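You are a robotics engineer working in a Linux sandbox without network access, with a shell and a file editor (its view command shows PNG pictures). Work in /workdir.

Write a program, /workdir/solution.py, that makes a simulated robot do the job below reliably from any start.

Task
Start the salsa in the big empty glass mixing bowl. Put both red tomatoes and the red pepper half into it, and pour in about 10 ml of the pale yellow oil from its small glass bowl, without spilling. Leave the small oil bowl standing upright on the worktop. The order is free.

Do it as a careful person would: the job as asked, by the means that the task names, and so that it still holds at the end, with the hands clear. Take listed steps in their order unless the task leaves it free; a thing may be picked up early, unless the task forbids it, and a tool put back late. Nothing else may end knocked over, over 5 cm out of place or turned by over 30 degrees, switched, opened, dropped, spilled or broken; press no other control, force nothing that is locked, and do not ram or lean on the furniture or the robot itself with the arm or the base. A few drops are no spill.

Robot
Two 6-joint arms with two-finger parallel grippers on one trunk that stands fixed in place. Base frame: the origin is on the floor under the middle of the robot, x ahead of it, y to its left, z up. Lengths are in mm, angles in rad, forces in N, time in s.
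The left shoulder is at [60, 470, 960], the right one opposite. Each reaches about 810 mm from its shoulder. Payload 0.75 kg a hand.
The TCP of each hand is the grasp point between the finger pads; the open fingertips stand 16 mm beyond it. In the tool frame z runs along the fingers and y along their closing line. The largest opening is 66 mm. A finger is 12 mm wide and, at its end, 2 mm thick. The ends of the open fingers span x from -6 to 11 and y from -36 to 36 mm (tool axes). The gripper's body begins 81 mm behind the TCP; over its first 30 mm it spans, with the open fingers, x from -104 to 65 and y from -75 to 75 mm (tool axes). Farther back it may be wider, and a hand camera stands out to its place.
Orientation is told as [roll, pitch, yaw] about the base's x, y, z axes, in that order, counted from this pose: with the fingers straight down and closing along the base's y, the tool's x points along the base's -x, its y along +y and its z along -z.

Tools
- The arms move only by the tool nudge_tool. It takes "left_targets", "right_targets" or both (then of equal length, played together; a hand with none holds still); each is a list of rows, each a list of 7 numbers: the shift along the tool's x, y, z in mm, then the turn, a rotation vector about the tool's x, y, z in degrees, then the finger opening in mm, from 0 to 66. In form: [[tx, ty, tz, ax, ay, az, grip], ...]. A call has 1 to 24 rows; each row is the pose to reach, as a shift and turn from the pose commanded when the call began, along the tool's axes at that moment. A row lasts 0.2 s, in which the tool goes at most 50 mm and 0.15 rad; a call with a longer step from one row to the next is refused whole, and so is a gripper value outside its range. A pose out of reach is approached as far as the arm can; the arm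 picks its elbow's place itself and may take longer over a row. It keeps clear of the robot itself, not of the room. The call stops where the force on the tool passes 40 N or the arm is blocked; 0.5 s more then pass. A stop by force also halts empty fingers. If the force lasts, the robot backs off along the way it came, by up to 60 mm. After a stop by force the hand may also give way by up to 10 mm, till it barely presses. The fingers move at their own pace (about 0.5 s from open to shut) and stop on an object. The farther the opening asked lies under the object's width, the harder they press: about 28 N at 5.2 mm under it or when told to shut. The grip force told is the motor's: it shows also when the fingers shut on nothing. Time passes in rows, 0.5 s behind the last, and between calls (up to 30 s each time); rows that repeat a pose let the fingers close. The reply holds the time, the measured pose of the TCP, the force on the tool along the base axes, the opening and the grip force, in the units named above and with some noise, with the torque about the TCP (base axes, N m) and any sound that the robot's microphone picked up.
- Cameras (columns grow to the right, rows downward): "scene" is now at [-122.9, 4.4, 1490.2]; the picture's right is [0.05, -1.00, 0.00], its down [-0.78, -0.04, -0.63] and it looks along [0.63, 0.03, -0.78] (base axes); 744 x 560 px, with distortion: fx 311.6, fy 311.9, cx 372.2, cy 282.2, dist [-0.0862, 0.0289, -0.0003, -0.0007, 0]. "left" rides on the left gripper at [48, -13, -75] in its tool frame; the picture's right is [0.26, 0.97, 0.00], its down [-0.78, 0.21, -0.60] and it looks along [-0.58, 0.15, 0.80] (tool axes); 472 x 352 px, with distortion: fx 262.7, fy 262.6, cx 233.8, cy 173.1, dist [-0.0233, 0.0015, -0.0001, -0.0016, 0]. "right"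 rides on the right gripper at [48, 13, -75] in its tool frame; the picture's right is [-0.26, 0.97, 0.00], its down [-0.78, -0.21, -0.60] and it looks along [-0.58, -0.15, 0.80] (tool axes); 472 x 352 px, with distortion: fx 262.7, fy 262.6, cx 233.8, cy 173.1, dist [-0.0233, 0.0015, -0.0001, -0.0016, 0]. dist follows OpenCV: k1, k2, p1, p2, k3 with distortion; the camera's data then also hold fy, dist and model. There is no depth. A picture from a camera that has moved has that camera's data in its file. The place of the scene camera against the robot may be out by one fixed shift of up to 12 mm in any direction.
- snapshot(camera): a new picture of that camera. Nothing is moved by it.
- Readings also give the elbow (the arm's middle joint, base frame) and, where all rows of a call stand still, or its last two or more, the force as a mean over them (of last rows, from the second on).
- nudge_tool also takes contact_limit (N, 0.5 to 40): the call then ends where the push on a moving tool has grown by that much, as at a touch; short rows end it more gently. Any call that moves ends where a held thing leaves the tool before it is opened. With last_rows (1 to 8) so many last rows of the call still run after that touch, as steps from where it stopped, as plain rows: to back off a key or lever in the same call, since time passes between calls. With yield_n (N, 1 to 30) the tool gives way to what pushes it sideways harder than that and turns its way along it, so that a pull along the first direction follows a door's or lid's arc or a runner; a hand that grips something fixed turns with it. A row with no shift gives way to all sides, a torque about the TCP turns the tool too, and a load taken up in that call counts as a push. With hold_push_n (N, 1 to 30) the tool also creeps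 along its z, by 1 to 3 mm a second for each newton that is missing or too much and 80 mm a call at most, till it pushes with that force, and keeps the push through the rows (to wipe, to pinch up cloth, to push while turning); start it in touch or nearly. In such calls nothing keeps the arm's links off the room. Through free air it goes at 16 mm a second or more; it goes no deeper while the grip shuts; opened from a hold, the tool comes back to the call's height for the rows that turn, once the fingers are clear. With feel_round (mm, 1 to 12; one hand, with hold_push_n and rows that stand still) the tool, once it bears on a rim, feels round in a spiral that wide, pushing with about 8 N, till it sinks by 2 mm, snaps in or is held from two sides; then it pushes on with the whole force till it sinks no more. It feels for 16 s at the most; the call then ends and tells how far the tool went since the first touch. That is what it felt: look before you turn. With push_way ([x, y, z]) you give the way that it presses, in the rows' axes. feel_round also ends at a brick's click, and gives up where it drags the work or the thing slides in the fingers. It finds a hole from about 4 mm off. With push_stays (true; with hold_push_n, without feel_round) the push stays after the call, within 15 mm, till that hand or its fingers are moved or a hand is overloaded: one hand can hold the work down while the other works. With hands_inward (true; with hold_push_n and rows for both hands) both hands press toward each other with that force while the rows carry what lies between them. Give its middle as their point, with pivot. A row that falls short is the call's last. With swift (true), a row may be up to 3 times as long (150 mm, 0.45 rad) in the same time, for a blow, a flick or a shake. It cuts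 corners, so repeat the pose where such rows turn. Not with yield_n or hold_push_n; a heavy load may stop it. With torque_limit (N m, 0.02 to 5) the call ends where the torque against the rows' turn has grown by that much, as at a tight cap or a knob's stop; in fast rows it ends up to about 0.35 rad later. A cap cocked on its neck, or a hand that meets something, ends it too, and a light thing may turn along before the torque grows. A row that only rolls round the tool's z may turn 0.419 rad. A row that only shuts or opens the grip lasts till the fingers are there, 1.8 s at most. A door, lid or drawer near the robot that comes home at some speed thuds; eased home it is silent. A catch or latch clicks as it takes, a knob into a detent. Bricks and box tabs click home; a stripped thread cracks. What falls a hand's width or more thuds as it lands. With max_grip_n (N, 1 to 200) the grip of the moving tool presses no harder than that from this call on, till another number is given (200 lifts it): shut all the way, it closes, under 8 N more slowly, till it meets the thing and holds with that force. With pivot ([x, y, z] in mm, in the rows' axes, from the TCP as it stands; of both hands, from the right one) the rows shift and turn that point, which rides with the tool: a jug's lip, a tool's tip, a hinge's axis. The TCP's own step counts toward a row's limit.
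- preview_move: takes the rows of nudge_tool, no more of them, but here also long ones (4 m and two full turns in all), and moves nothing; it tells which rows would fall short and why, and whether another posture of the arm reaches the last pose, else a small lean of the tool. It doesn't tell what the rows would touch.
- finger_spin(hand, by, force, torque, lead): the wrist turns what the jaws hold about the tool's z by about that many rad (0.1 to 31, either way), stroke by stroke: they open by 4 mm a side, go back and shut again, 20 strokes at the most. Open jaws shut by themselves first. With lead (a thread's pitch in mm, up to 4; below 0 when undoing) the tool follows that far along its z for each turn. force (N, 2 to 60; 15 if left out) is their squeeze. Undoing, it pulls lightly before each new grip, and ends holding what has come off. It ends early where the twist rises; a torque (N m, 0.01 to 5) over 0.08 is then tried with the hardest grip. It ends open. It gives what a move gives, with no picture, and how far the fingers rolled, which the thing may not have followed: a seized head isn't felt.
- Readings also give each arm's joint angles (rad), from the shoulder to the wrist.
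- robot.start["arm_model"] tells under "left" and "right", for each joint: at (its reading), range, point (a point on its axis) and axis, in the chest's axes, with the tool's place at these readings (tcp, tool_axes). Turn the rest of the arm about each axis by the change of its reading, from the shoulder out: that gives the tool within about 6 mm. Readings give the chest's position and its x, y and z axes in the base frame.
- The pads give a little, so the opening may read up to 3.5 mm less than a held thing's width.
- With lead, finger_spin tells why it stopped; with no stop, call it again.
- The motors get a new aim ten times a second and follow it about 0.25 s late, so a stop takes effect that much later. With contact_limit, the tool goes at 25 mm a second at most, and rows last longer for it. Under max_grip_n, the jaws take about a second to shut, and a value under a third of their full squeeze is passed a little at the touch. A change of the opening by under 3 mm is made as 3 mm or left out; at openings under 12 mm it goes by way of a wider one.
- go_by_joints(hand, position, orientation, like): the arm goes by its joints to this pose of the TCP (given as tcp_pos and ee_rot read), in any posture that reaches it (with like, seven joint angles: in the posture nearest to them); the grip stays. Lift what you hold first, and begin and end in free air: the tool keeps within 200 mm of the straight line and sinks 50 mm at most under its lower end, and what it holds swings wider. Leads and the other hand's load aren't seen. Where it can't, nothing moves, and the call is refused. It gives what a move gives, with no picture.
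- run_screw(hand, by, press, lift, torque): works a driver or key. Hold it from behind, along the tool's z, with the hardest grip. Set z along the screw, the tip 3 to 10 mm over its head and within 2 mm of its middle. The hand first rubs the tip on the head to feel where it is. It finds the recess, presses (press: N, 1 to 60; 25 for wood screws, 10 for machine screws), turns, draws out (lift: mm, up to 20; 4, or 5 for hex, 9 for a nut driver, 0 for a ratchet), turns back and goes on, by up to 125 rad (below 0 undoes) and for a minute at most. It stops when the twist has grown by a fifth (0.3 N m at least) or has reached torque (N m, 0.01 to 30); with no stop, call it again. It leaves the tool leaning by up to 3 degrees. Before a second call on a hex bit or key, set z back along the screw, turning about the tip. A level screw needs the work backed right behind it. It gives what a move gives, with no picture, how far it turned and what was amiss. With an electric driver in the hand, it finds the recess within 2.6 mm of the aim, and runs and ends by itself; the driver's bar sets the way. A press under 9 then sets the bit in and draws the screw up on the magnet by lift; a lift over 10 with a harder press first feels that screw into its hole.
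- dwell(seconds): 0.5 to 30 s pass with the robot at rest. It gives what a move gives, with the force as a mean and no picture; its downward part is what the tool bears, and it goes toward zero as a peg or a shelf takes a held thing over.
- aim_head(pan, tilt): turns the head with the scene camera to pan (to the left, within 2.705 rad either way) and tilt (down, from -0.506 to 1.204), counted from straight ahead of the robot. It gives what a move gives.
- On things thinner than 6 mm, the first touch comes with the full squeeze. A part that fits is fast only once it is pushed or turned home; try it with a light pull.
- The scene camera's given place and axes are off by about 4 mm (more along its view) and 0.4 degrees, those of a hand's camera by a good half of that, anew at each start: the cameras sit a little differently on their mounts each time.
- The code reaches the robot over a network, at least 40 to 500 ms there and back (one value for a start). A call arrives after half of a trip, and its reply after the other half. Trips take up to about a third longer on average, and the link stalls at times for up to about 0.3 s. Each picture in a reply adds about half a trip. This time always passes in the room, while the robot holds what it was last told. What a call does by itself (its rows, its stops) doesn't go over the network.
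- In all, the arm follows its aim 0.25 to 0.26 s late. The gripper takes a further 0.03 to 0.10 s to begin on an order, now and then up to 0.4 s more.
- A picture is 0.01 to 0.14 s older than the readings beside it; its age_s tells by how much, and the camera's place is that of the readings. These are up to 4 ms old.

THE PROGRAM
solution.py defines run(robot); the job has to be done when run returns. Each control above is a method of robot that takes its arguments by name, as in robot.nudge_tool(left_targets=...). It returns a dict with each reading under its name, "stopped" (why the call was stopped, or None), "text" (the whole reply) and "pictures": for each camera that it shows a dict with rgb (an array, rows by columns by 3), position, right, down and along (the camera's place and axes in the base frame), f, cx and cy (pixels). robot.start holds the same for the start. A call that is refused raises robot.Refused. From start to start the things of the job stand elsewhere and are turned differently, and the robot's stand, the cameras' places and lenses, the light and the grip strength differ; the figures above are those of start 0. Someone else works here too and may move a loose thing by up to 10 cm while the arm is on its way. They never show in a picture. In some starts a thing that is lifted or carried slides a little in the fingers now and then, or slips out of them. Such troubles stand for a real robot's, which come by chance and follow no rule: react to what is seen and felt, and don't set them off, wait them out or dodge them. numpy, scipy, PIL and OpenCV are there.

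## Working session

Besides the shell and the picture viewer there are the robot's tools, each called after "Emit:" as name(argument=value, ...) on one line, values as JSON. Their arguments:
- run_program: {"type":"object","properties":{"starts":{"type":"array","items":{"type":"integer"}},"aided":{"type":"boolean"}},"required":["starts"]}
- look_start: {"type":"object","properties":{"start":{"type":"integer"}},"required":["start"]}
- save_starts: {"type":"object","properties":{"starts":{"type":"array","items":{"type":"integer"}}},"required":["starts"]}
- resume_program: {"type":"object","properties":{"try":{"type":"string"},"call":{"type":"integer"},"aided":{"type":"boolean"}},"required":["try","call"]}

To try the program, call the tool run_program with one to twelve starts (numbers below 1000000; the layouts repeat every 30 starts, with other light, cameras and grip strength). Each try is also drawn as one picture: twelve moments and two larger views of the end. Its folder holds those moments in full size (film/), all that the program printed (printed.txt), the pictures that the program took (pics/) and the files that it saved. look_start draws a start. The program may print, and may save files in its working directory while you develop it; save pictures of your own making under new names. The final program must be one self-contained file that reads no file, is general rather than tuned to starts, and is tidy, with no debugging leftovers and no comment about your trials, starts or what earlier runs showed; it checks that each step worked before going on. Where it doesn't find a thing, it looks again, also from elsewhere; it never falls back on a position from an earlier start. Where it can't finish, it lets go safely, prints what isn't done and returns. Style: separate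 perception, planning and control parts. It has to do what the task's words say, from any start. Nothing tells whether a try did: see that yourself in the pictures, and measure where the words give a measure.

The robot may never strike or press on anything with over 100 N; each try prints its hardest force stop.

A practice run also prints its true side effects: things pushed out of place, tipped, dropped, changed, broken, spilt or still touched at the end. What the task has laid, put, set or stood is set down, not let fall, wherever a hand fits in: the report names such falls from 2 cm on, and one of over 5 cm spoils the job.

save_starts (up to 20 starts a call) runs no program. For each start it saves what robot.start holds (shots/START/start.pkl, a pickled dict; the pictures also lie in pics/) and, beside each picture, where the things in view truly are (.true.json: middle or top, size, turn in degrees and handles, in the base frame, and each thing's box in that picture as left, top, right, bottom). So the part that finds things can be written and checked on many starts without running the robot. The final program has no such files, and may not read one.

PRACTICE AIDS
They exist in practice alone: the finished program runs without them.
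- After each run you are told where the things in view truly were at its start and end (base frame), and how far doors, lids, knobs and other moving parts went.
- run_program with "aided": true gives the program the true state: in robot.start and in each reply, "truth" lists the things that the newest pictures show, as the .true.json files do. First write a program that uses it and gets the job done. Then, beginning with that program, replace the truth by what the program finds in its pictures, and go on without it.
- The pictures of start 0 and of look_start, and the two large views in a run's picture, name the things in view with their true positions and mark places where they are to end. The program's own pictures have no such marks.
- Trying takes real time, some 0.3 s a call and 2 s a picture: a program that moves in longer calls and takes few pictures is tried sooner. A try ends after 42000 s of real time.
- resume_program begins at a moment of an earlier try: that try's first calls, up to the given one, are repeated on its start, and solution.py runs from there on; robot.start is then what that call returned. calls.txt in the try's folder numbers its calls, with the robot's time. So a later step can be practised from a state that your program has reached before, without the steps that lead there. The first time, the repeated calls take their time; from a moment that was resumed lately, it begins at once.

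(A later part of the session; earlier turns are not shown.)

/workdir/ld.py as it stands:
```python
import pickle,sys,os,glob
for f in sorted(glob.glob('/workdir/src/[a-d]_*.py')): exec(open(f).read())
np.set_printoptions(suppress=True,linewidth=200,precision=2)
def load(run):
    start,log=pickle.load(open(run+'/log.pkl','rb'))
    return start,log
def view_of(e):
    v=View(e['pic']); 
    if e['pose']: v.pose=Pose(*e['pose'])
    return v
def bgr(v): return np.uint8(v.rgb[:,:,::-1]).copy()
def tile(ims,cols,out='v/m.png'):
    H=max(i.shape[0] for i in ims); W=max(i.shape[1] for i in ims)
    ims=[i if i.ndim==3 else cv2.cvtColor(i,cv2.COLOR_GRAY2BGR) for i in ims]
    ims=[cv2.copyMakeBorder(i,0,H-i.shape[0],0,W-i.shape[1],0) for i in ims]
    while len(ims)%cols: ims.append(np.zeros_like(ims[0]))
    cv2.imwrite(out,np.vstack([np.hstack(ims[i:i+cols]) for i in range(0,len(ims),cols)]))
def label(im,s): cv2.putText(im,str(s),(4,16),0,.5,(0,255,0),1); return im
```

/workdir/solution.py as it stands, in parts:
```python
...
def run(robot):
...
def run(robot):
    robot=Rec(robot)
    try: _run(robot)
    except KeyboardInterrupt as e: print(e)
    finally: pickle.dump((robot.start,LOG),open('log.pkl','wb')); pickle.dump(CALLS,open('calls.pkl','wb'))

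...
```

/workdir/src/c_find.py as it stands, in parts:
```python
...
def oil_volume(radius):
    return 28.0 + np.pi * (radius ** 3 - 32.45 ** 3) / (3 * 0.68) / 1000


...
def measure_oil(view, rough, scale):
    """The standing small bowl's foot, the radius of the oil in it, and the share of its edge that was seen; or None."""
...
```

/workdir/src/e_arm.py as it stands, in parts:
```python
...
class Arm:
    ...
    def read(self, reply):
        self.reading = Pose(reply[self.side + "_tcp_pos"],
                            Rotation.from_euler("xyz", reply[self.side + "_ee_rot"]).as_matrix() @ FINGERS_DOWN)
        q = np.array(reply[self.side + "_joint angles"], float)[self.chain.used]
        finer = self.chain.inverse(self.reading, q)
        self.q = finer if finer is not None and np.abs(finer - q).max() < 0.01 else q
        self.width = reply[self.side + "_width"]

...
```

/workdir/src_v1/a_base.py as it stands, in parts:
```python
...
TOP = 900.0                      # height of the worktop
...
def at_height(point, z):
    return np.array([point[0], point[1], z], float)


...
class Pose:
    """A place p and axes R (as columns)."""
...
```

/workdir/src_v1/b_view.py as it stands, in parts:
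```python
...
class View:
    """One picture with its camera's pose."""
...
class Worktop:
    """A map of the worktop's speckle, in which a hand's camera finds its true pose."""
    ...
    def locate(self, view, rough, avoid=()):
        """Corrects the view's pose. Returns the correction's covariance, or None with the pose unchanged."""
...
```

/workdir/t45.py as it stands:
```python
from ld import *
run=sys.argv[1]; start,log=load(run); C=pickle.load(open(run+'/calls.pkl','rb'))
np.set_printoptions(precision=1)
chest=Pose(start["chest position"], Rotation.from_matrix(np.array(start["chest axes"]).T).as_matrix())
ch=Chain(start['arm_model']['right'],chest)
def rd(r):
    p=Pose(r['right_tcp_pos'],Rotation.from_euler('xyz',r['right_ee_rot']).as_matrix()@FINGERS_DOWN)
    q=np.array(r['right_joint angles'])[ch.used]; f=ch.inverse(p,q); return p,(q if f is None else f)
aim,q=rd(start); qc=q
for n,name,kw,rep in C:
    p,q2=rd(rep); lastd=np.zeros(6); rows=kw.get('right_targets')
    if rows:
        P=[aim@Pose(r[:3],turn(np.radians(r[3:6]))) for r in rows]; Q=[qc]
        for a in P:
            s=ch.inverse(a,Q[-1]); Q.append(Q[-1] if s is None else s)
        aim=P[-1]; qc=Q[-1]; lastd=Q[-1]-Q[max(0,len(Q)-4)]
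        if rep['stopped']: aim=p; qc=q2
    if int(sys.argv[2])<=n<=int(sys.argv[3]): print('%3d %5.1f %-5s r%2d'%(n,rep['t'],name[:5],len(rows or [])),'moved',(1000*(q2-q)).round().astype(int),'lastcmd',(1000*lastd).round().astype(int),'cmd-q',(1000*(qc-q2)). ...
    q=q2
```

```bash
cd /workdir; python3 t45.py runs/047_start49 20 46 | cut -c1-140; cat t41.py t43.py
```

```text
 20  27.9 nudge r 2 moved [ 1  0  6 -5  6  0] lastcmd [ 0 -1  4 -3 11  3] cmd-q [  2. -32.   7.   1.   2.   4.] dz -1.5 cmd-p [-2.  -0.3 12.
 22  29.9 nudge r 3 moved [ 0 -2  3 -2 -2 -2] lastcmd [-2 30  0  3 -5 -2] cmd-q [-1. -1.  5.  6. -0.  4.] dz 0.1 cmd-p [-1.7 -0.3 -1.5]
 24  32.7 nudge r 8 moved [  0  -2 -24   6  33  -2] lastcmd [-2 30 11 -3 -4  3] cmd-q [-1. -8.  3.  4. -1. -3.] dz 7.8 cmd-p [-0.6 -0.1  2.7
 25  36.1 nudge r13 moved [   3  -40 -309   14  324 -105] lastcmd [-2 -6 13 -3 -3  4] cmd-q [-3. -4.  2. -1. -3. -1.] dz 109.9 cmd-p [ 0.4 -
 27  42.2 nudge r24 moved [ 423  103 -148   20  -82 -464] lastcmd [ 46  35 -55   9   1 -73] cmd-q [-3. -8. -5. 15. -7. -8.] dz -4.1 cmd-p [-
 28  45.4 nudge r12 moved [ 104  141 -231   39   39 -220] lastcmd [-2 -6 14 -2 -3  4] cmd-q [ -2. -17.  12.   7.  -4.  -0.] dz -2.7 cmd-p [-
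 31  50.9 nudge r16 moved [-101  -15   23  291 -133  -27] lastcmd [ 2 29  1 -4  3  3] cmd-q [ -5. -23.  16.   8. -13.  -3.] dz -2.0 cmd-p [-
 32  52.5 nudge r 4 moved [-1 -6  7 -2 -8  0] lastcmd [ 3 32 -2 -5  5  4] cmd-q [ -6. -23.  14.  12. -11.  -4.] dz 1.3 cmd-p [-0.2 -2.1  8.6
 35  58.8 nudge r22 moved [-171 -146  265  462 -222 -166] lastcmd [ 4 33 -2 -6  6  5] cmd-q [ -2. -13.   4.  12.   1.  -4.] dz 20.0 cmd-p [-
 36  64.0 dwell r 0 moved [ 0  1  4  1 -1 -1] lastcmd [0 0 0 0 0 0] cmd-q [ -2. -13.   0.  12.   2.  -4.] dz -1.8 cmd-p [-1.8 -0.8  8.2]
 38  69.2 nudge r19 moved [ 168  137 -268 -461  227  161] lastcmd [-3 -4 11  7 -3 -5] cmd-q [ -4. -12.   9.  16. -10.  -0.] dz -13.9 cmd-p [
 40  73.0 nudge r13 moved [ 103   20  -16 -290  128   35] lastcmd [-3 -6 11  6 -2 -6] cmd-q [ -4. -12.   7.  13.  -5.  -4.] dz -3.5 cmd-p [-
 41  78.6 nudge r24 moved [-384 -257  394  -60   -6  543] lastcmd [-59  -7   9  -3  15  58] cmd-q [ -4. -38.   6.   3.   2.   8.] dz 8.1 cmd
 42  81.6 nudge r11 moved [-144   12  -20   -1   48  130] lastcmd [ 3 -6 11  6 -3 -5] cmd-q [-3. -7.  6.  6. -3. -5.] dz 0.1 cmd-p [-1.  -0.
 44  86.2 nudge r14 moved [  -2   40  295  -18 -316  104] lastcmd [ 2 -8  0  8  3 -5] cmd-q [-1. -9. 11.  9. -5. -5.] dz -105.6 cmd-p [-2.4 
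 45  89.0 nudge r10 moved [  1  10  30  -4 -34  13] lastcmd [-2 -8 -1  8  4 -5] cmd-q [-3. -8.  8. 10. -4. -7.] dz -13.1 cmd-p [-1.6 -0.4  0
 46  90.5 nudge r 3 moved [ 0 -1  2  2 -1  0] lastcmd [0 0 0 0 0 0] cmd-q [-3. -7.  6.  8. -3. -8.] dz -0.5 cmd-p [-1.1 -0.6  1.2]
from ld import *
ims=[]
for s in sys.argv[3:]:
    start,log=load('runs/%s_start%s'%(sys.argv[1],s))
    for e in log:
        if e['tag'] in ['peek '+t for t in sys.argv[2].split(',')]:
            im=bgr(view_of(e))[0:230,0:330]; im=cv2.resize(im,None,fx=1.35,fy=1.35,interpolation=cv2.INTER_CUBIC)
            ims.append(label(np.uint8(255*(im/255.)**.8),s+' '+e['tag']))
tile(ims,len(sys.argv[2].split(',')))
from ld import *
import re
ims=[]
for run in sys.argv[1:]:
    start,log=load(run); txt=open(run+'/printed.txt').read()
    sc=[e for e in log if e.get('side')=='scene']
    a,b=view_of(sc[2]),view_of(sc[-1])
    big=at_height(np.array(re.findall(r'bowl \[ *([-\d.]+) +([-\d.]+) *\]',txt)[0],float),TOP)
    G=plane_grid(big-70,big+70,1.0,TOP+6)
    d=blur(b.tint-a.tint,.7); d-=np.median(d)
    g=blur(b.grey-a.grey,.7); g-=np.median(g)
    D=a.sample(d,G); Gg=-a.sample(g,G); S=blur(D/.05+Gg/.13,1.5)/2
    top=np.percentile(S,97); m=S>top/2
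    n,lab=cv2.connectedComponents(m.astype(np.uint8)); m=lab==lab[np.unravel_index(blur(S,8).argmax(),S.shape)]
    P=re.findall(r'POURED ([\d.]+)',txt)
    big_true=[t for t in start['truth'] if t['name']=='glass mixing bowl'][0]['centre']
    full=[e for e in log if e['tag']=='peek full']
    o=[t for t in full[0]['truth'] if t['name']=='oil bowl'][0] if full else None
    print(run,'poured',P and P[0][:5],'area',m.sum(),'per ml %.0f'%(m.sum()/float(P[0])) if P else '', 'at',(G[m].mean(0)-big)[:2].round(),'top %.2f'%top, o and (np.array(o['centre'])-big_true,o['tilt'],o['yaw']))
    ims.append(label(cv2.resize(np.uint8(np.clip(60+S*150,0,255))[::-1,::-1],None,fx=2,fy=2),run[5:]))
tile(ims,5)
```

View /workdir/runs/047_start46/film.png

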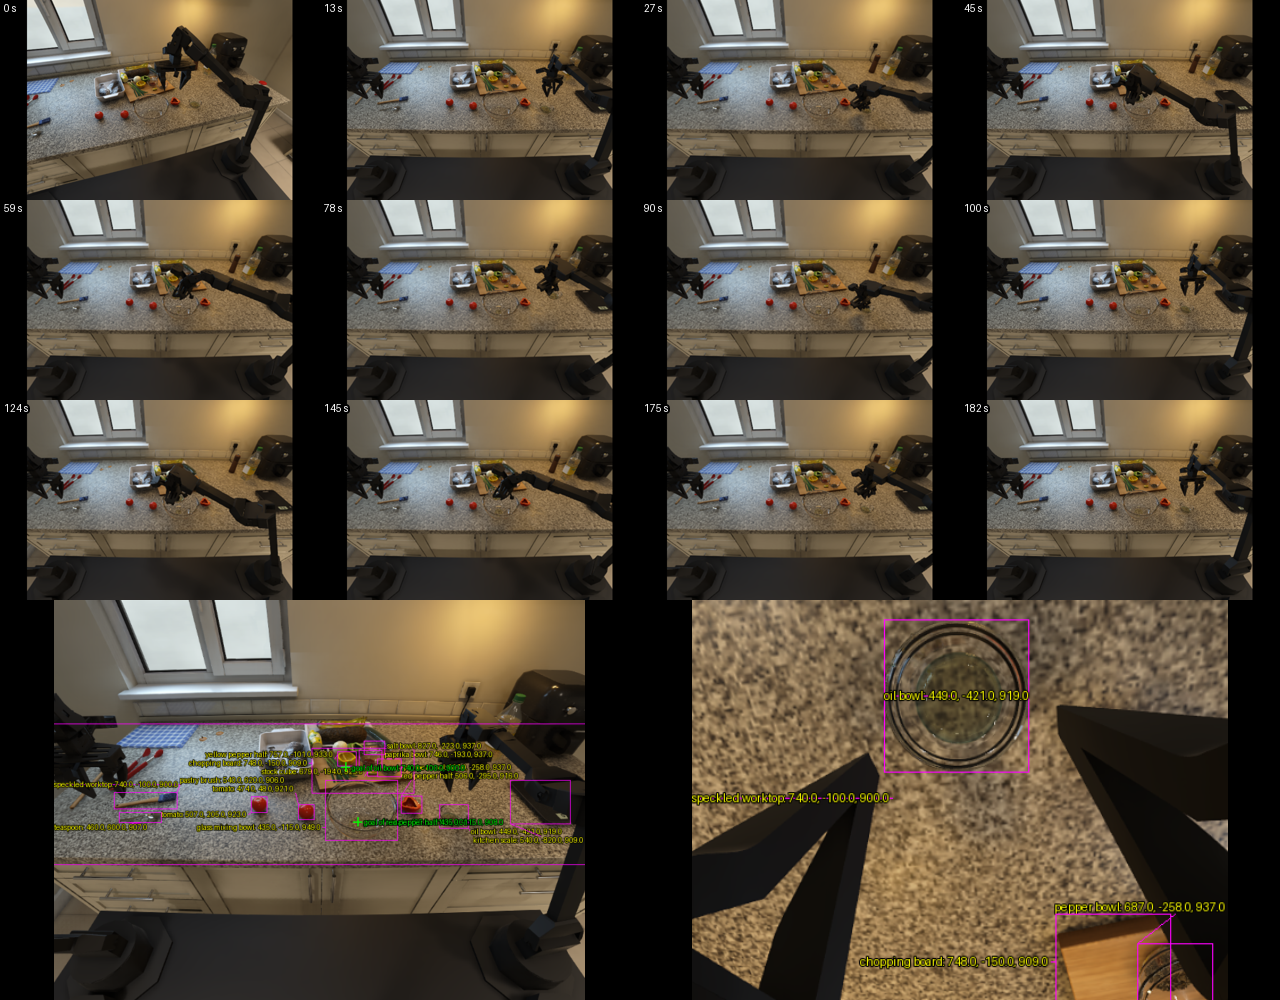

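```bash
cd /workdir; for f in mkrep.py mkcreep.py mkslow.py mkside.py; do echo "## $f"; cat $f; done; sed -n 18,50p runs/047_start49/calls.txt | cut -c1-70; ls runs | tail -22
```

```text
## mkrep.py
# mkrep.py run first last  -> solution.py replaying these calls with hand snapshots between
import pickle,sys
C=[(n,name,kw) for n,name,kw,rep in pickle.load(open(sys.argv[1]+'/calls.pkl','rb')) if int(sys.argv[2])<=n<=int(sys.argv[3])]
open('solution.py','w').write('''
import cv2,numpy as np
C=%r
def run(robot):
    k=[0]
    def snap(tag):
        r=robot.snapshot(camera='right'); k[0]+=1
        cv2.imwrite('x%%02d_%%s.png'%%(k[0],tag),r['pictures']['right']['rgb'][:,:,::-1])
    snap('start')
    for n,name,kw in C:
        if name=='dwell':
            for s in (1,2,5):
                r=robot.dwell(seconds=s); snap('%%d_dwell%%d'%%(n,s))
        else:
            r=getattr(robot,name)(**kw); snap(str(n))
        print(n,r['text'])
'''%C)
## mkcreep.py
import pickle,sys
C={n:(kw,rep) for n,name,kw,rep in pickle.load(open('runs/042_start0/calls.pkl','rb'))}
open('solution.py','w').write(open('src/a_base.py').read()+'''
ROT=%r
PLAN=%s
def run(robot):
    k=[0]
    def snap(tag):
        r=robot.snapshot(camera='right'); k[0]+=1; rgb=r['pictures']['right']['rgb']
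        cv2.imwrite('x%%02d_%%s.png'%%(k[0],tag),rgb[:200,:300,::-1])
        print(tag,[(t['centre'],t['tilt']) for t in r.get('truth',[]) if t['name']=='oil bowl'])
    R=Rotation.from_euler('xyz',ROT).as_matrix()@FINGERS_DOWN
    here=np.zeros(3)
    for goal in PLAN:
        goal=np.array(goal,float); pts=[here]
        for g in ([goal-30*UP] if here[2]>goal[2]-30 and here.any() else [])+[goal]:
            pts+=list(np.linspace(pts[-1],g,int(norm(g-pts[-1])/12)+3)[1:])
        robot.nudge_tool(right_targets=[[*map(float,R.T@(p-here)),0,0,0,0.] for p in pts[1:]])
        here=goal; tag='_'.join('%%d'%%v for v in goal)
        for s in (3,12): robot.dwell(seconds=s); snap(tag+'_t%%d'%%s)
'''%(C[33][1]['right_ee_rot'],sys.argv[1]))
## mkslow.py
import pickle,sys
C={n:(kw,rep) for n,name,kw,rep in pickle.load(open('runs/042_start0/calls.pkl','rb'))}
open('solution.py','w').write(open('src/a_base.py').read()+'''
ROT=%r
PLAN=%s
def run(robot):
    k=[0]; here=[0.0]
    def snap(tag):
        r=robot.snapshot(camera='right'); k[0]+=1; rgb=r['pictures']['right']['rgb']
        cv2.imwrite('x%%02d_%%s.png'%%(k[0],tag),rgb[:200,:300,::-1])
    R=Rotation.from_euler('xyz',ROT).as_matrix()@FINGERS_DOWN
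    def go(zs,tag):
        r=robot.nudge_tool(right_targets=[[*map(float,R.T@UP*(z-here[0])),0,0,0,0.] for z in zs]); here[0]=zs[-1]
        print(tag,r['t'],r['right_tcp_pos'],r['stopped'])
    for wait,speed,rows in PLAN:
        go(list(np.linspace(here[0],70,8)[1:])+[70,70],'up')
        down=[65,58,51,44,37,32,28,25,23,22]
        if wait:
            go(down,'down'); r=robot.dwell(seconds=wait); print('dwelt',r['t'],r['right_tcp_pos']); snap('before'); down=[]
        go(down+[22-0.2*speed*(i+1) for i in range(rows)],'slow %%g'%%speed); snap('w%%g_v%%g_n%%d'%%(wait,speed,rows))
    go(list(np.linspace(here[0],70,8)[1:])+[70,70],'up'); go([60,50,40,35,30],'down')
'''%(C[33][1]['right_ee_rot'],sys.argv[1]))
## mkside.py
# mkside.py run chunk calls... : replays calls in chunks while the left camera watches
import pickle,sys
C={n:(name,kw) for n,name,kw,rep in pickle.load(open(sys.argv[1]+'/calls.pkl','rb'))}
open('solution.py','w').write(open('src/a_base.py').read()+'''
C=%r
CH=%d
def run(robot):
    k=[0]
    def snap(tag):
        r=robot.snapshot(camera='left'); k[0]+=1
        cv2.imwrite('x%%02d_%%s.png'%%(k[0],tag),r['pictures']['left']['rgb'][:,:,::-1])
        print(tag,r['t'],[(t['centre'],t['yaw'],t['tilt']) for t in r.get('truth',[]) if t['name']=='oil bowl'])
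    R=tool_axes(-np.pi/2,0.5)
    robot.go_by_joints(hand='left',position=[410,300,1120],orientation=list(Rotation.from_matrix(R@FINGERS_DOWN).as_euler('xyz')))
    robot.go_by_joints(hand='left',position=[410,150,1050],orientation=list(Rotation.from_matrix(R@FINGERS_DOWN).as_euler('xyz')))
    snap('start')
    for n,name,kw in C:
        if name=='dwell':
            for s in (1,2,5): robot.dwell(seconds=s); snap('dwell%%d'%%s)
            continue
        P=[Pose(np.zeros(3),np.eye(3))]+[Pose(row[:3],turn(np.radians(row[3:6]))) for row in kw['right_targets']]
        ch=CH if n in (38,40) else 24
        for a in range(0,len(P)-1,ch):
            Q=P[a:a+ch+1]
            robot.nudge_tool(right_targets=[[*map(float,d.p),*map(float,np.degrees(turn_of(d.R))),0.] for d in (Q[0].inverse()@p for p in Q[1:])])
            snap('%%d_%%d'%%(n,a))
'''%([(int(n),*C[int(n)]) for n in sys.argv[3:]],int(sys.argv[2])))
18 25.5 s nudge_tool
19 26.7 s nudge_tool
20 27.9 s nudge_tool
21 28.1 s snapshot
22 29.9 s nudge_tool
23 30.2 s snapshot
24 32.7 s nudge_tool
25 36.1 s nudge_tool
26 36.4 s snapshot
27 42.2 s nudge_tool
28 45.4 s nudge_tool
29 45.6 s snapshot
30 46.4 s snapshot
31 50.9 s nudge_tool
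32 52.5 s nudge_tool
33 52.7 s snapshot
34 53.4 s snapshot
35 58.8 s nudge_tool
36 64.0 s dwell
37 64.3 s snapshot
38 69.2 s nudge_tool
39 69.4 s snapshot
40 73.0 s nudge_tool
41 78.6 s nudge_tool
42 81.6 s nudge_tool
43 81.8 s snapshot
44 86.2 s nudge_tool
45 89.0 s nudge_tool
46 90.5 s nudge_tool
47 93.5 s nudge_tool
48 96.5 s nudge_tool
49 96.8 s snapshot
50 97.7 s snapshot
040_start0
041_start0
042_start0
042_start22
042_start3
042_start30
042_start33
042_start35
042_start37
042_start41
042_start46
042_start49
043_start0
044_start0
045_start0
046_start0
047_start0
047_start22
047_start37
047_start41
047_start46
047_start49
```

```bash
cd /workdir; echo "def run(robot): pass" > solution.py
```

```text
(no output)
```

Emit:
resume_program(try="047_start49", call=34)

```text
start 49: the program ran to its end; ended at 54 s after 0 calls; force stops 0; side effects: oil bowl is still touched; picture: runs/048_start49/film.png
truly, at the start (base frame, mm): tomato middle [487.0, 254.0, 923.0]; glass mixing bowl middle [453.0, 12.0, 949.0], turned 170.0 degrees; tomato middle [548.0, 184.0, 921.0]; red pepper half middle [465.0, -177.0, 916.0], turned 10.0 degrees; oil bowl middle [500.0, -317.0, 919.0], turned 148.0 degrees; speckled worktop top [740.0, 0.0, 900.0], turned -90.0 degrees; teaspoon middle [460.0, 700.0, 907.0], turned -82.0 degrees; pastry brush middle [540.0, 720.0, 906.0], turned -75.0 degrees; kitchen scale tare button middle [458.0, -781.0, 919.0], slid to -0.0 (shut 0.0, open 2.0); kitchen scale middle [540.0, -720.0, 909.0], turned -86.0 degrees
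truly, at the end (base frame, mm): tomato middle [487.0, 254.0, 923.0]; glass mixing bowl middle [453.0, 12.0, 949.0], turned 170.0 degrees; tomato middle [548.0, 184.0, 921.0]; red pepper half middle [465.0, -177.0, 916.0], turned 10.0 degrees; oil bowl middle [403.0, 15.0, 1031.0], turned -146.0 degrees; stock cube middle [679.0, -94.0, 923.0], turned -90.0 degrees; teaspoon middle [460.0, 700.0, 907.0], turned -82.0 degrees; pepper bowl middle [687.0, -158.0, 937.0], turned -90.0 degrees; spring onion middle [731.0, 67.0, 923.0], turned -162.0 degrees; spring onion middle [735.0, 44.0, 922.0], turned -159.0 degrees; spring onion middle [747.0, 30.0, 922.0], turned -152.0 degrees; yellow pepper half middle [757.0, -1.0, 933.0], turned -162.0 degrees; paprika bowl middle [746.0, -93.0, 937.0], turned -90.0 degrees; chopping board middle [748.0, -50.0, 909.0], turned -78.0 degrees; pastry brush middle [540.0, 720.0, 906.0], turned -75.0 degrees
truly, parts that move: kitchen scale tare button slides from 0 (shut) to 2 (open) mm: -0 at the start, -0 to -0 on the way, -0 at the end
```

Emit:
resume_program(try="047_start49", call=37)

```text
start 49: the program ran to its end; ended at 65 s after 0 calls; force stops 0; side effects: oil bowl tipped; oil bowl is still touched; something was spilt; picture: runs/049_start49/film.png
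truly, at the start (base frame, mm): tomato middle [487.0, 254.0, 923.0]; glass mixing bowl middle [453.0, 12.0, 949.0], turned 170.0 degrees; tomato middle [548.0, 184.0, 921.0]; red pepper half middle [465.0, -177.0, 916.0], turned 10.0 degrees; oil bowl middle [500.0, -317.0, 919.0], turned 148.0 degrees; speckled worktop top [740.0, 0.0, 900.0], turned -90.0 degrees; teaspoon middle [460.0, 700.0, 907.0], turned -82.0 degrees; pastry brush middle [540.0, 720.0, 906.0], turned -75.0 degrees; kitchen scale tare button middle [458.0, -781.0, 919.0], slid to -0.0 (shut 0.0, open 2.0); kitchen scale middle [540.0, -720.0, 909.0], turned -86.0 degrees
truly, at the end (base frame, mm): tomato middle [487.0, 254.0, 923.0]; glass mixing bowl middle [453.0, 12.0, 949.0], turned 170.0 degrees; tomato middle [548.0, 184.0, 921.0]; red pepper half middle [465.0, -177.0, 916.0], turned 10.0 degrees; oil bowl middle [406.0, 13.0, 1052.0], turned -147.0 degrees; speckled worktop top [740.0, 0.0, 900.0], turned -90.0 degrees; teaspoon middle [460.0, 700.0, 907.0], turned -82.0 degrees; pepper bowl middle [687.0, -158.0, 937.0], turned -90.0 degrees; spring onion middle [731.0, 67.0, 923.0], turned -162.0 degrees; spring onion middle [735.0, 44.0, 922.0], turned -159.0 degrees; spring onion middle [747.0, 30.0, 922.0], turned -152.0 degrees; yellow pepper half middle [757.0, -1.0, 933.0], turned -162.0 degrees; chopping board middle [748.0, -50.0, 909.0], turned -78.0 degrees; pastry brush middle [540.0, 720.0, 906.0], turned -75.0 degrees
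truly, parts that move: kitchen scale tare button slides from 0 (shut) to 2 (open) mm: -0 at the start, -0 to -0 on the way, -0 at the end
```

```bash
cd /workdir; cat solution.py; python3 t41.py 047 17,full,back 49 41 0
```

```text
def run(robot): pass
```

Emit:
resume_program(try="047_start49", call=35)

```text
start 49: the program ran to its end; ended at 59 s after 0 calls; force stops 0; side effects: oil bowl tipped; oil bowl is still touched; something was spilt; picture: runs/050_start49/film.png
truly, at the start (base frame, mm): tomato middle [487.0, 254.0, 923.0]; glass mixing bowl middle [453.0, 12.0, 949.0], turned 170.0 degrees; tomato middle [548.0, 184.0, 921.0]; red pepper half middle [465.0, -177.0, 916.0], turned 10.0 degrees; oil bowl middle [500.0, -317.0, 919.0], turned 148.0 degrees; speckled worktop top [740.0, 0.0, 900.0], turned -90.0 degrees; teaspoon middle [460.0, 700.0, 907.0], turned -82.0 degrees; pastry brush middle [540.0, 720.0, 906.0], turned -75.0 degrees; kitchen scale tare button middle [458.0, -781.0, 919.0], slid to -0.0 (shut 0.0, open 2.0); kitchen scale middle [540.0, -720.0, 909.0], turned -86.0 degrees
truly, at the end (base frame, mm): tomato middle [487.0, 254.0, 923.0]; glass mixing bowl middle [453.0, 12.0, 949.0], turned 170.0 degrees; tomato middle [548.0, 184.0, 921.0]; red pepper half middle [465.0, -177.0, 916.0], turned 10.0 degrees; oil bowl middle [406.0, 13.0, 1053.0], turned -149.0 degrees; speckled worktop top [740.0, 0.0, 900.0], turned -90.0 degrees; teaspoon middle [460.0, 700.0, 907.0], turned -82.0 degrees; pepper bowl middle [687.0, -158.0, 937.0], turned -90.0 degrees; spring onion middle [731.0, 67.0, 923.0], turned -162.0 degrees; spring onion middle [735.0, 44.0, 922.0], turned -159.0 degrees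; spring onion middle [747.0, 30.0, 922.0], turned -152.0 degrees; yellow pepper half middle [757.0, -1.0, 933.0], turned -162.0 degrees; chopping board middle [748.0, -50.0, 909.0], turned -78.0 degrees; pastry brush middle [540.0, 720.0, 906.0], turned -75.0 degrees
truly, parts that move: kitchen scale tare button slides from 0 (shut) to 2 (open) mm: -0 at the start, -0 to -0 on the way, -0 at the end
```

View /workdir/v/m.png

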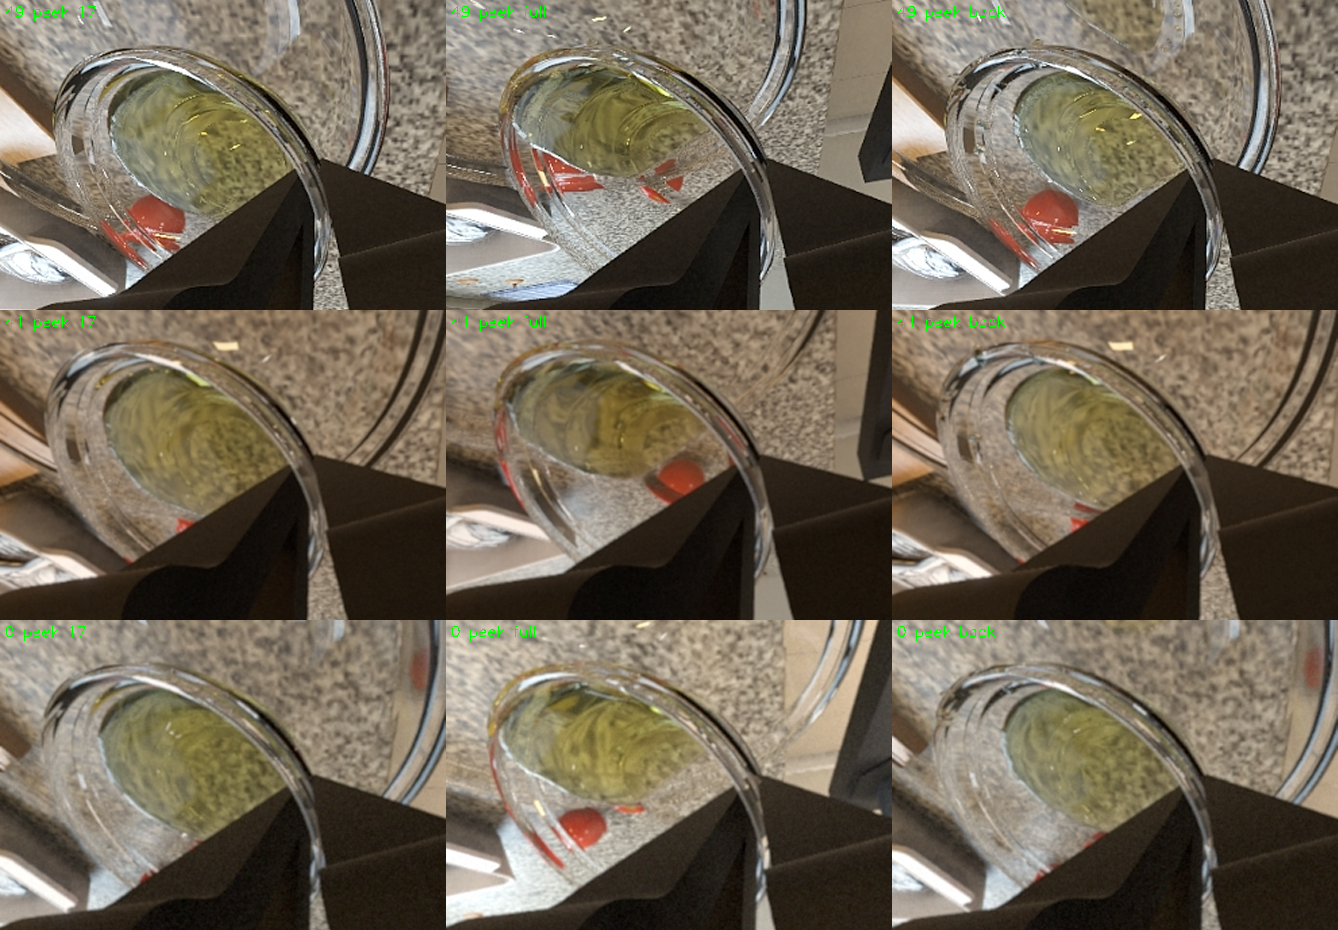

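```bash
cd /workdir; python3 - <<'EOF'
s=open('t43.py').read()
s=s.replace("""    big_true=[t for t in start['truth'] if t['name']=='glass mixing bowl'][0]['centre']
    full=[e for e in log if e['tag']=='peek full']
    o=[t for t in full[0]['truth'] if t['name']=='oil bowl'][0] if full else None
""","").replace(""", o and (np.array(o['centre'])-big_true,o['tilt'],o['yaw']))""",")")
open('t43.py','w').write(s)
EOF
python3 t43.py runs/047_start* runs/042_start{3,30,33,35}; ls runs/050_start49/film runs/047_start49/film
```

```text
runs/047_start0 poured 9.928 area 2272 per ml 229 at [  6. -16.] top 1.10
runs/047_start22 poured 11.18 area 2527 per ml 226 at [5. 3.] top 0.98
runs/047_start37 poured 9.456 area 1501 per ml 159 at [ -2. -17.] top 1.02
runs/047_start41 poured 10.59 area 2252 per ml 212 at [-2.  5.] top 1.00
runs/047_start46 poured 13.28 area 1985 per ml 149 at [ 7. -1.] top 0.98
runs/047_start49 poured 11.98 area 1640 per ml 137 at [  3. -15.] top 1.00
runs/042_start3 poured 8.287 area 1473 per ml 178 at [-11. -14.] top 0.69
runs/042_start30 poured 10.35 area 2825 per ml 273 at [  3. -11.] top 0.99
runs/042_start33 poured 6.835 area 1407 per ml 206 at [-15. -13.] top 0.59
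runs/042_start35 poured 6.630 area 1407 per ml 212 at [  3. -18.] top 0.99
runs/047_start49/film:
00_0s.png
01_5s.png
02_13s.png
03_24s.png
04_36s.png
05_46s.png
06_52s.png
07_59s.png
08_69s.png
09_86s.png
10_98s.png
11_101s.png

runs/050_start49/film:
00_53s.png
01_53s.png
02_53s.png
03_59s.png
04_59s.png
05_59s.png
06_59s.png
07_59s.png
08_59s.png
09_59s.png
10_59s.png
11_59s.png
```

View /workdir/runs/050_start49/film.png

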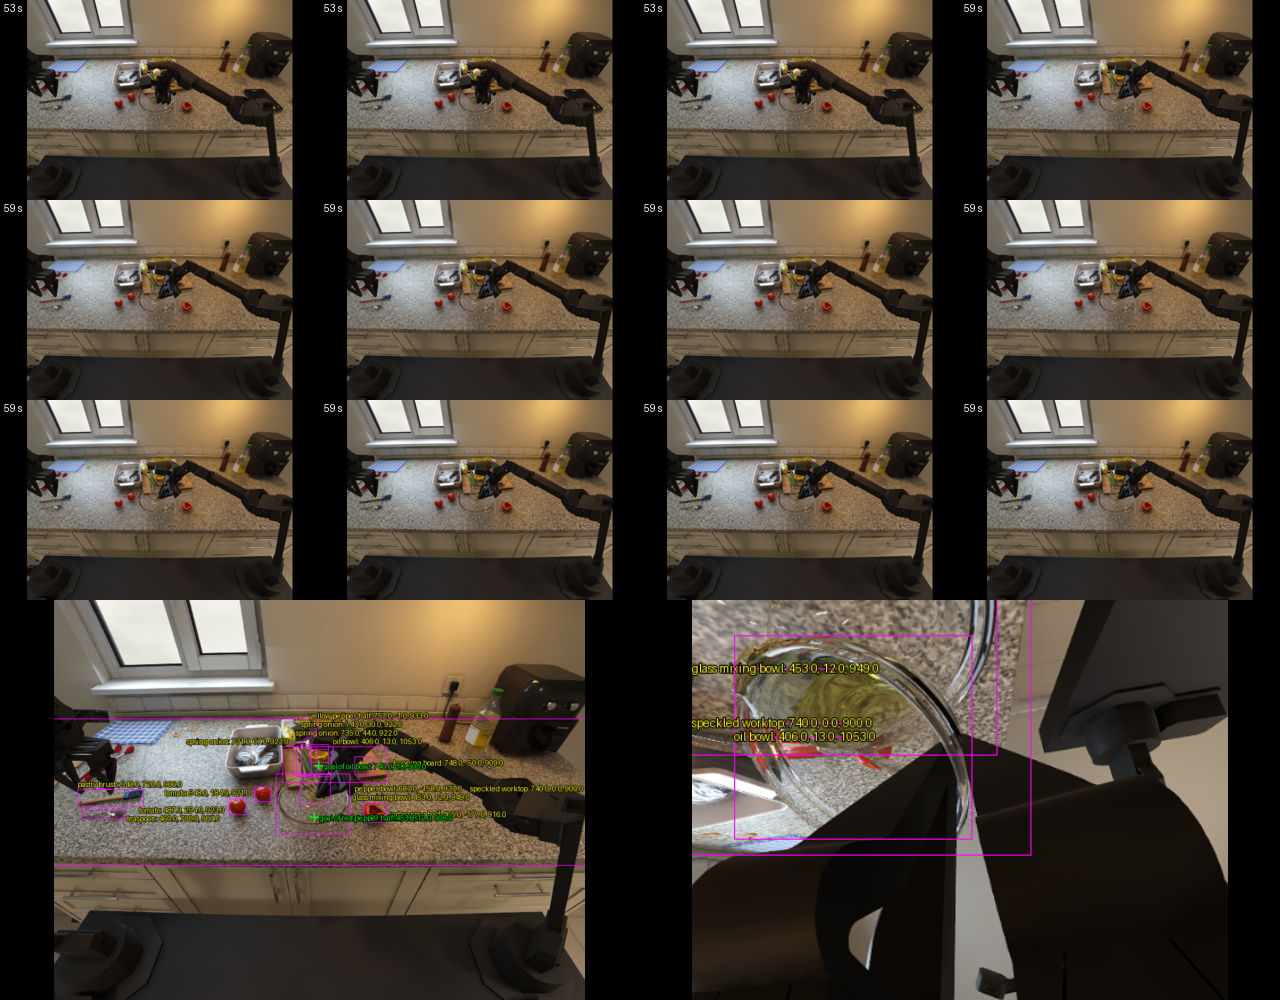

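```bash
cd /workdir; cat > mk.py <<'EOF'
# mk.py run item...  (item: call number, dN dwell, s snapshot)
import pickle,sys
C={n:(name,kw) for n,name,kw,rep in pickle.load(open('runs/'+sys.argv[1]+'/calls.pkl','rb'))}
L=[('dwell',dict(seconds=float(a[1:]))) if a[0]=='d' else ('snapshot',dict(camera='right')) if a=='s' else C[int(a)] for a in sys.argv[2:]]
open('solution.py','w').write('L=%r\ndef run(robot):\n    for name,kw in L: getattr(robot,name)(**kw)\n'%L)
EOF
python3 mk.py 047_start49 35 38 40
```

```text
(no output)
```

Emit:
resume_program(try="047_start49", call=34)

```text
start 49: the program ran to its end; ended at 67 s after 3 calls; force stops 0; side effects: oil bowl is still touched; picture: runs/051_start49/film.png
truly, at the start (base frame, mm): tomato middle [487.0, 254.0, 923.0]; glass mixing bowl middle [453.0, 12.0, 949.0], turned 170.0 degrees; tomato middle [548.0, 184.0, 921.0]; red pepper half middle [465.0, -177.0, 916.0], turned 10.0 degrees; oil bowl middle [500.0, -317.0, 919.0], turned 148.0 degrees; speckled worktop top [740.0, 0.0, 900.0], turned -90.0 degrees; teaspoon middle [460.0, 700.0, 907.0], turned -82.0 degrees; pastry brush middle [540.0, 720.0, 906.0], turned -75.0 degrees; kitchen scale tare button middle [458.0, -781.0, 919.0], slid to -0.0 (shut 0.0, open 2.0); kitchen scale middle [540.0, -720.0, 909.0], turned -86.0 degrees
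truly, at the end (base frame, mm): tomato middle [487.0, 254.0, 923.0]; glass mixing bowl middle [453.0, 12.0, 949.0], turned 170.0 degrees; tomato middle [548.0, 184.0, 921.0]; red pepper half middle [465.0, -177.0, 916.0], turned 10.0 degrees; oil bowl middle [396.0, -8.0, 1033.0], turned -147.0 degrees; teaspoon middle [460.0, 700.0, 907.0], turned -82.0 degrees; spring onion middle [731.0, 67.0, 923.0], turned -162.0 degrees; spring onion middle [735.0, 44.0, 922.0], turned -159.0 degrees; spring onion middle [747.0, 30.0, 922.0], turned -152.0 degrees; yellow pepper half middle [757.0, -1.0, 933.0], turned -162.0 degrees; chopping board middle [748.0, -50.0, 909.0], turned -78.0 degrees; pastry brush middle [540.0, 720.0, 906.0], turned -75.0 degrees
truly, parts that move: kitchen scale tare button slides from 0 (shut) to 2 (open) mm: -0 at the start, -0 to -0 on the way, -0 at the end
```

```bash
cd /workdir; python3 mk.py 047_start49 40
```

```text
(no output)
```

Emit:
resume_program(try="047_start49", call=34)

```text
start 49: the program ran to its end; ended at 57 s after 1 calls; force stops 0; side effects: oil bowl is still touched; picture: runs/052_start49/film.png
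truly, at the start (base frame, mm): tomato middle [487.0, 254.0, 923.0]; glass mixing bowl middle [453.0, 12.0, 949.0], turned 170.0 degrees; tomato middle [548.0, 184.0, 921.0]; red pepper half middle [465.0, -177.0, 916.0], turned 10.0 degrees; oil bowl middle [500.0, -317.0, 919.0], turned 148.0 degrees; speckled worktop top [740.0, 0.0, 900.0], turned -90.0 degrees; teaspoon middle [460.0, 700.0, 907.0], turned -82.0 degrees; pastry brush middle [540.0, 720.0, 906.0], turned -75.0 degrees; kitchen scale tare button middle [458.0, -781.0, 919.0], slid to -0.0 (shut 0.0, open 2.0); kitchen scale middle [540.0, -720.0, 909.0], turned -86.0 degrees
truly, at the end (base frame, mm): tomato middle [487.0, 254.0, 923.0]; glass mixing bowl middle [453.0, 12.0, 949.0], turned 170.0 degrees; tomato middle [548.0, 184.0, 921.0]; red pepper half middle [465.0, -177.0, 916.0], turned 10.0 degrees; oil bowl middle [397.0, -9.0, 1031.0], turned -147.0 degrees; teaspoon middle [460.0, 700.0, 907.0], turned -82.0 degrees; spring onion middle [731.0, 67.0, 923.0], turned -162.0 degrees; spring onion middle [735.0, 44.0, 922.0], turned -159.0 degrees; spring onion middle [747.0, 30.0, 922.0], turned -152.0 degrees; yellow pepper half middle [757.0, -1.0, 933.0], turned -162.0 degrees; chopping board middle [748.0, -50.0, 909.0], turned -78.0 degrees; pastry brush middle [540.0, 720.0, 906.0], turned -75.0 degrees
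truly, parts that move: kitchen scale tare button slides from 0 (shut) to 2 (open) mm: -0 at the start, -0 to -0 on the way, -0 at the end
```

```bash
cd /workdir; python3 mk.py 047_start49 s 35 s d1 s d1 s d1 s d1 s 38 s 40
```

```text
(no output)
```

Emit:
resume_program(try="047_start49", call=34)

```text
start 49: the program ran to its end; ended at 77 s after 14 calls; force stops 0; side effects: oil bowl is still touched; something was spilt; picture: runs/053_start49/film.png
truly, at the start (base frame, mm): tomato middle [487.0, 254.0, 923.0]; glass mixing bowl middle [453.0, 12.0, 949.0], turned 170.0 degrees; tomato middle [548.0, 184.0, 921.0]; red pepper half middle [465.0, -177.0, 916.0], turned 10.0 degrees; oil bowl middle [500.0, -317.0, 919.0], turned 148.0 degrees; speckled worktop top [740.0, 0.0, 900.0], turned -90.0 degrees; teaspoon middle [460.0, 700.0, 907.0], turned -82.0 degrees; pastry brush middle [540.0, 720.0, 906.0], turned -75.0 degrees; kitchen scale tare button middle [458.0, -781.0, 919.0], slid to -0.0 (shut 0.0, open 2.0); kitchen scale middle [540.0, -720.0, 909.0], turned -86.0 degrees
truly, at the end (base frame, mm): tomato middle [487.0, 254.0, 923.0]; glass mixing bowl middle [453.0, 12.0, 949.0], turned 170.0 degrees; tomato middle [548.0, 184.0, 921.0]; red pepper half middle [465.0, -177.0, 916.0], turned 10.0 degrees; oil bowl middle [397.0, -8.0, 1032.0], turned -147.0 degrees; teaspoon middle [460.0, 700.0, 907.0], turned -82.0 degrees; spring onion middle [731.0, 67.0, 923.0], turned -162.0 degrees; spring onion middle [735.0, 44.0, 922.0], turned -159.0 degrees; spring onion middle [747.0, 30.0, 922.0], turned -152.0 degrees; yellow pepper half middle [757.0, -1.0, 933.0], turned -162.0 degrees; chopping board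 middle [748.0, -50.0, 909.0], turned -78.0 degrees; pastry brush middle [540.0, 720.0, 906.0], turned -75.0 degrees
truly, parts that move: kitchen scale tare button slides from 0 (shut) to 2 (open) mm: -0 at the start, -0 to -0 on the way, -0 at the end
```

```bash
cd /workdir; cat > t49.py <<'EOF'
from ld import *
ims=[]
for run in sys.argv[2:]:
  for f in sorted(glob.glob('runs/'+run+'/pics/*right.png')):
    im=cv2.imread(f)[0:170,0:270]; im=cv2.resize(im,None,fx=1.6,fy=1.6,interpolation=cv2.INTER_CUBIC)
    ims.append(label(np.uint8(255*(im/255.)**.8),run[:3]+' '+f[-13:-10]))
tile(ims,int(sys.argv[1]))
EOF
python3 t49.py 3 053_start49; cat runs/053_start49/calls.txt | tail -15
```

```text
34 53.4 s snapshot
35 53.8 s snapshot
36 59.1 s nudge_tool
37 59.4 s snapshot
38 61.3 s dwell
39 61.5 s snapshot
40 63.4 s dwell
41 63.7 s snapshot
42 65.6 s dwell
43 65.9 s snapshot
44 67.8 s dwell
45 68.0 s snapshot
46 72.7 s nudge_tool
47 73.0 s snapshot
48 76.5 s nudge_tool
```

View /workdir/v/m.png

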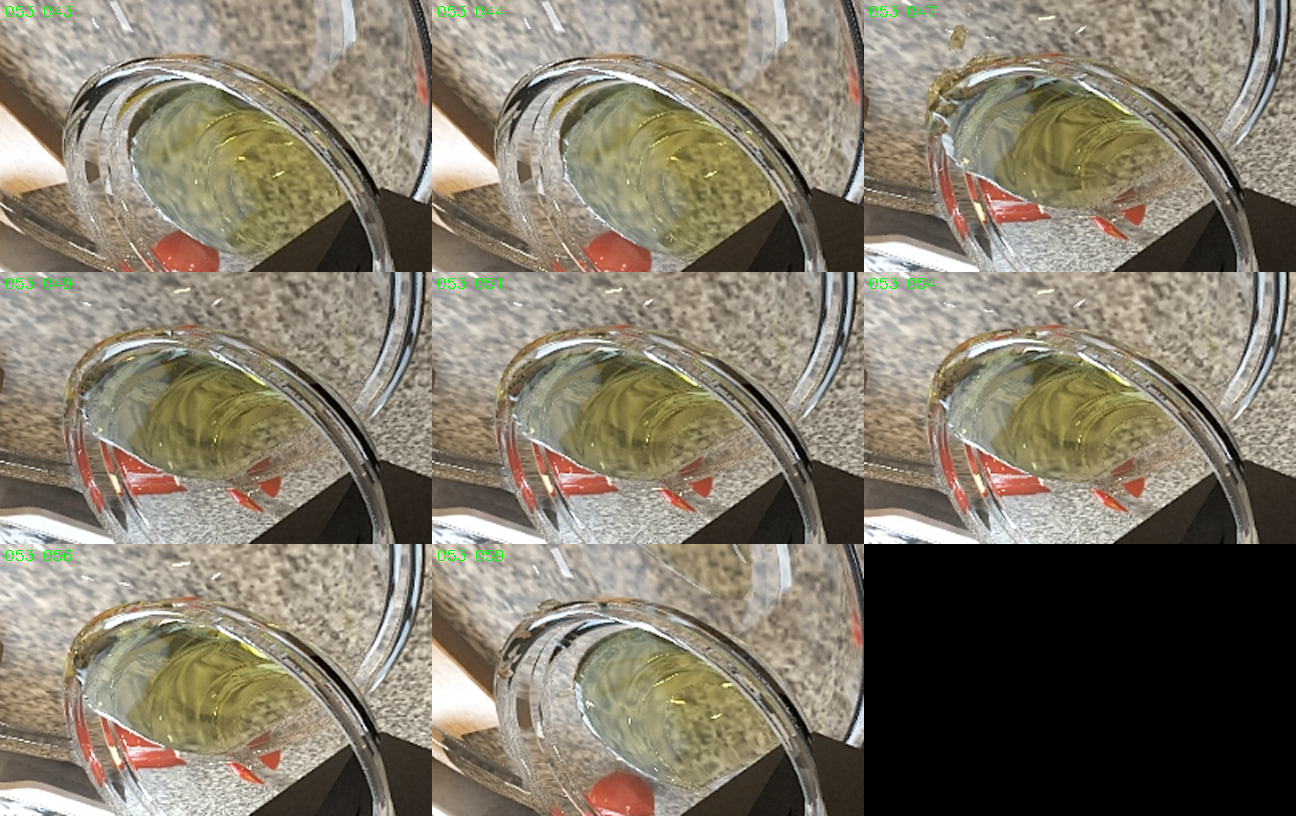

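```bash
cd /workdir; cat > t50.py <<'EOF'
# t50.py base_run runs... : oil left, from the last right picture
from ld import *
import json
start,log=load('runs/'+sys.argv[1]); W=Worktop(view_of([e for e in log if e.get('side')=='scene'][0]))
ref=[e for e in log if e['tag'].endswith('gauge_oil/look_at') and e['side']=='right'][-2]
import re; foot=np.array(re.findall(r'measure_oil \[(.*?)\]',open('runs/'+sys.argv[1]+'/printed.txt').read())[-1].split(),float)
for run in sys.argv[2:]:
    f=sorted(glob.glob('runs/'+run+'/pics/*right.png'))[-1]
    pic=dict(ref['pic']); pic['rgb']=cv2.imread(f)[...,::-1]; v=View(pic); v.pose=Pose(*ref['pose'])
    ok=W.locate(v,True) is not None; sc=1+ref['x'][12]; r=measure_oil(v,at_height(foot,TOP+15),sc)
    print(run,ok,r and '%.2f ml share %.2f'%(oil_volume(r[1]/sc),r[2]))
EOF
cat > mk2.sh <<'EOF'
python3 mk.py 047_start49 "$@" 40 41 42 44 45 46 47 48 s
EOF
sh mk2.sh 35 38
```

```text
(no output)
```

Emit:
resume_program(try="047_start49", call=34)

```text
start 49: the program ran to its end; ended at 90 s after 11 calls; force stops 0; side effects: something was spilt; picture: runs/054_start49/film.png
truly, at the start (base frame, mm): tomato middle [487.0, 254.0, 923.0]; glass mixing bowl middle [453.0, 12.0, 949.0], turned 170.0 degrees; tomato middle [548.0, 184.0, 921.0]; red pepper half middle [465.0, -177.0, 916.0], turned 10.0 degrees; oil bowl middle [500.0, -317.0, 919.0], turned 148.0 degrees; speckled worktop top [740.0, 0.0, 900.0], turned -90.0 degrees; teaspoon middle [460.0, 700.0, 907.0], turned -82.0 degrees; pastry brush middle [540.0, 720.0, 906.0], turned -75.0 degrees; kitchen scale tare button middle [458.0, -781.0, 919.0], slid to -0.0 (shut 0.0, open 2.0); kitchen scale middle [540.0, -720.0, 909.0], turned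 -86.0 degrees
truly, at the end (base frame, mm): tomato middle [487.0, 254.0, 923.0]; glass mixing bowl middle [453.0, 12.0, 949.0], turned 170.0 degrees; tomato middle [548.0, 184.0, 921.0]; red pepper half middle [465.0, -177.0, 916.0], turned 10.0 degrees; oil bowl middle [500.0, -320.0, 919.0], turned 142.0 degrees; speckled worktop top [740.0, 0.0, 900.0], turned -90.0 degrees; pepper bowl middle [687.0, -158.0, 937.0], turned -90.0 degrees; stock cube middle [679.0, -94.0, 923.0], turned -90.0 degrees; paprika bowl middle [746.0, -93.0, 937.0], turned -90.0 degrees; teaspoon middle [460.0, 700.0, 907.0], turned -82.0 degrees; chopping board middle [748.0, -50.0, 909.0], turned -78.0 degrees; salt bowl middle [827.0, -123.0, 937.0], turned -90.0 degrees; kitchen scale middle [540.0, -720.0, 909.0], turned -86.0 degrees; pastry brush middle [540.0, 720.0, 906.0], turned -75.0 degrees; yellow pepper half middle [757.0, -1.0, 933.0], turned -162.0 degrees; green pepper half middle [817.0, -45.0, 936.0], turned -148.0 degrees
truly, parts that move: kitchen scale tare button slides from 0 (shut) to 2 (open) mm: -0 at the start, -0 to -0 on the way, -0 at the end
```

```bash
cd /workdir; sh mk2.sh 35 d0.8 38
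```

```text
(no output)
```

Emit:
resume_program(try="047_start49", call=34)

```text
start 49: the program ran to its end; ended at 91 s after 12 calls; force stops 0; side effects: spilled 4 ml or g; something was spilt; picture: runs/055_start49/film.png
truly, at the start (base frame, mm): tomato middle [487.0, 254.0, 923.0]; glass mixing bowl middle [453.0, 12.0, 949.0], turned 170.0 degrees; tomato middle [548.0, 184.0, 921.0]; red pepper half middle [465.0, -177.0, 916.0], turned 10.0 degrees; oil bowl middle [500.0, -317.0, 919.0], turned 148.0 degrees; speckled worktop top [740.0, 0.0, 900.0], turned -90.0 degrees; teaspoon middle [460.0, 700.0, 907.0], turned -82.0 degrees; pastry brush middle [540.0, 720.0, 906.0], turned -75.0 degrees; kitchen scale tare button middle [458.0, -781.0, 919.0], slid to -0.0 (shut 0.0, open 2.0); kitchen scale middle [540.0, -720.0, 909.0], turned -86.0 degrees
truly, at the end (base frame, mm): tomato middle [487.0, 254.0, 923.0]; glass mixing bowl middle [453.0, 12.0, 949.0], turned 170.0 degrees; tomato middle [548.0, 184.0, 921.0]; red pepper half middle [465.0, -177.0, 916.0], turned 10.0 degrees; oil bowl middle [500.0, -319.0, 919.0], turned 145.0 degrees; speckled worktop top [740.0, 0.0, 900.0], turned -90.0 degrees; pepper bowl middle [687.0, -158.0, 937.0], turned -90.0 degrees; stock cube middle [679.0, -94.0, 923.0], turned -90.0 degrees; paprika bowl middle [746.0, -93.0, 937.0], turned -90.0 degrees; teaspoon middle [460.0, 700.0, 907.0], turned -82.0 degrees; chopping board middle [748.0, -50.0, 909.0], turned -78.0 degrees; salt bowl middle [827.0, -123.0, 937.0], turned -90.0 degrees; kitchen scale middle [540.0, -720.0, 909.0], turned -86.0 degrees; pastry brush middle [540.0, 720.0, 906.0], turned -75.0 degrees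; yellow pepper half middle [757.0, -1.0, 933.0], turned -162.0 degrees; green pepper half middle [817.0, -45.0, 936.0], turned -148.0 degrees
truly, parts that move: kitchen scale tare button slides from 0 (shut) to 2 (open) mm: -0 at the start, -0 to -0 on the way, -0 at the end
```

```bash
cd /workdir; sh mk2.sh 35 d2.2 38
```

```text
(no output)
```

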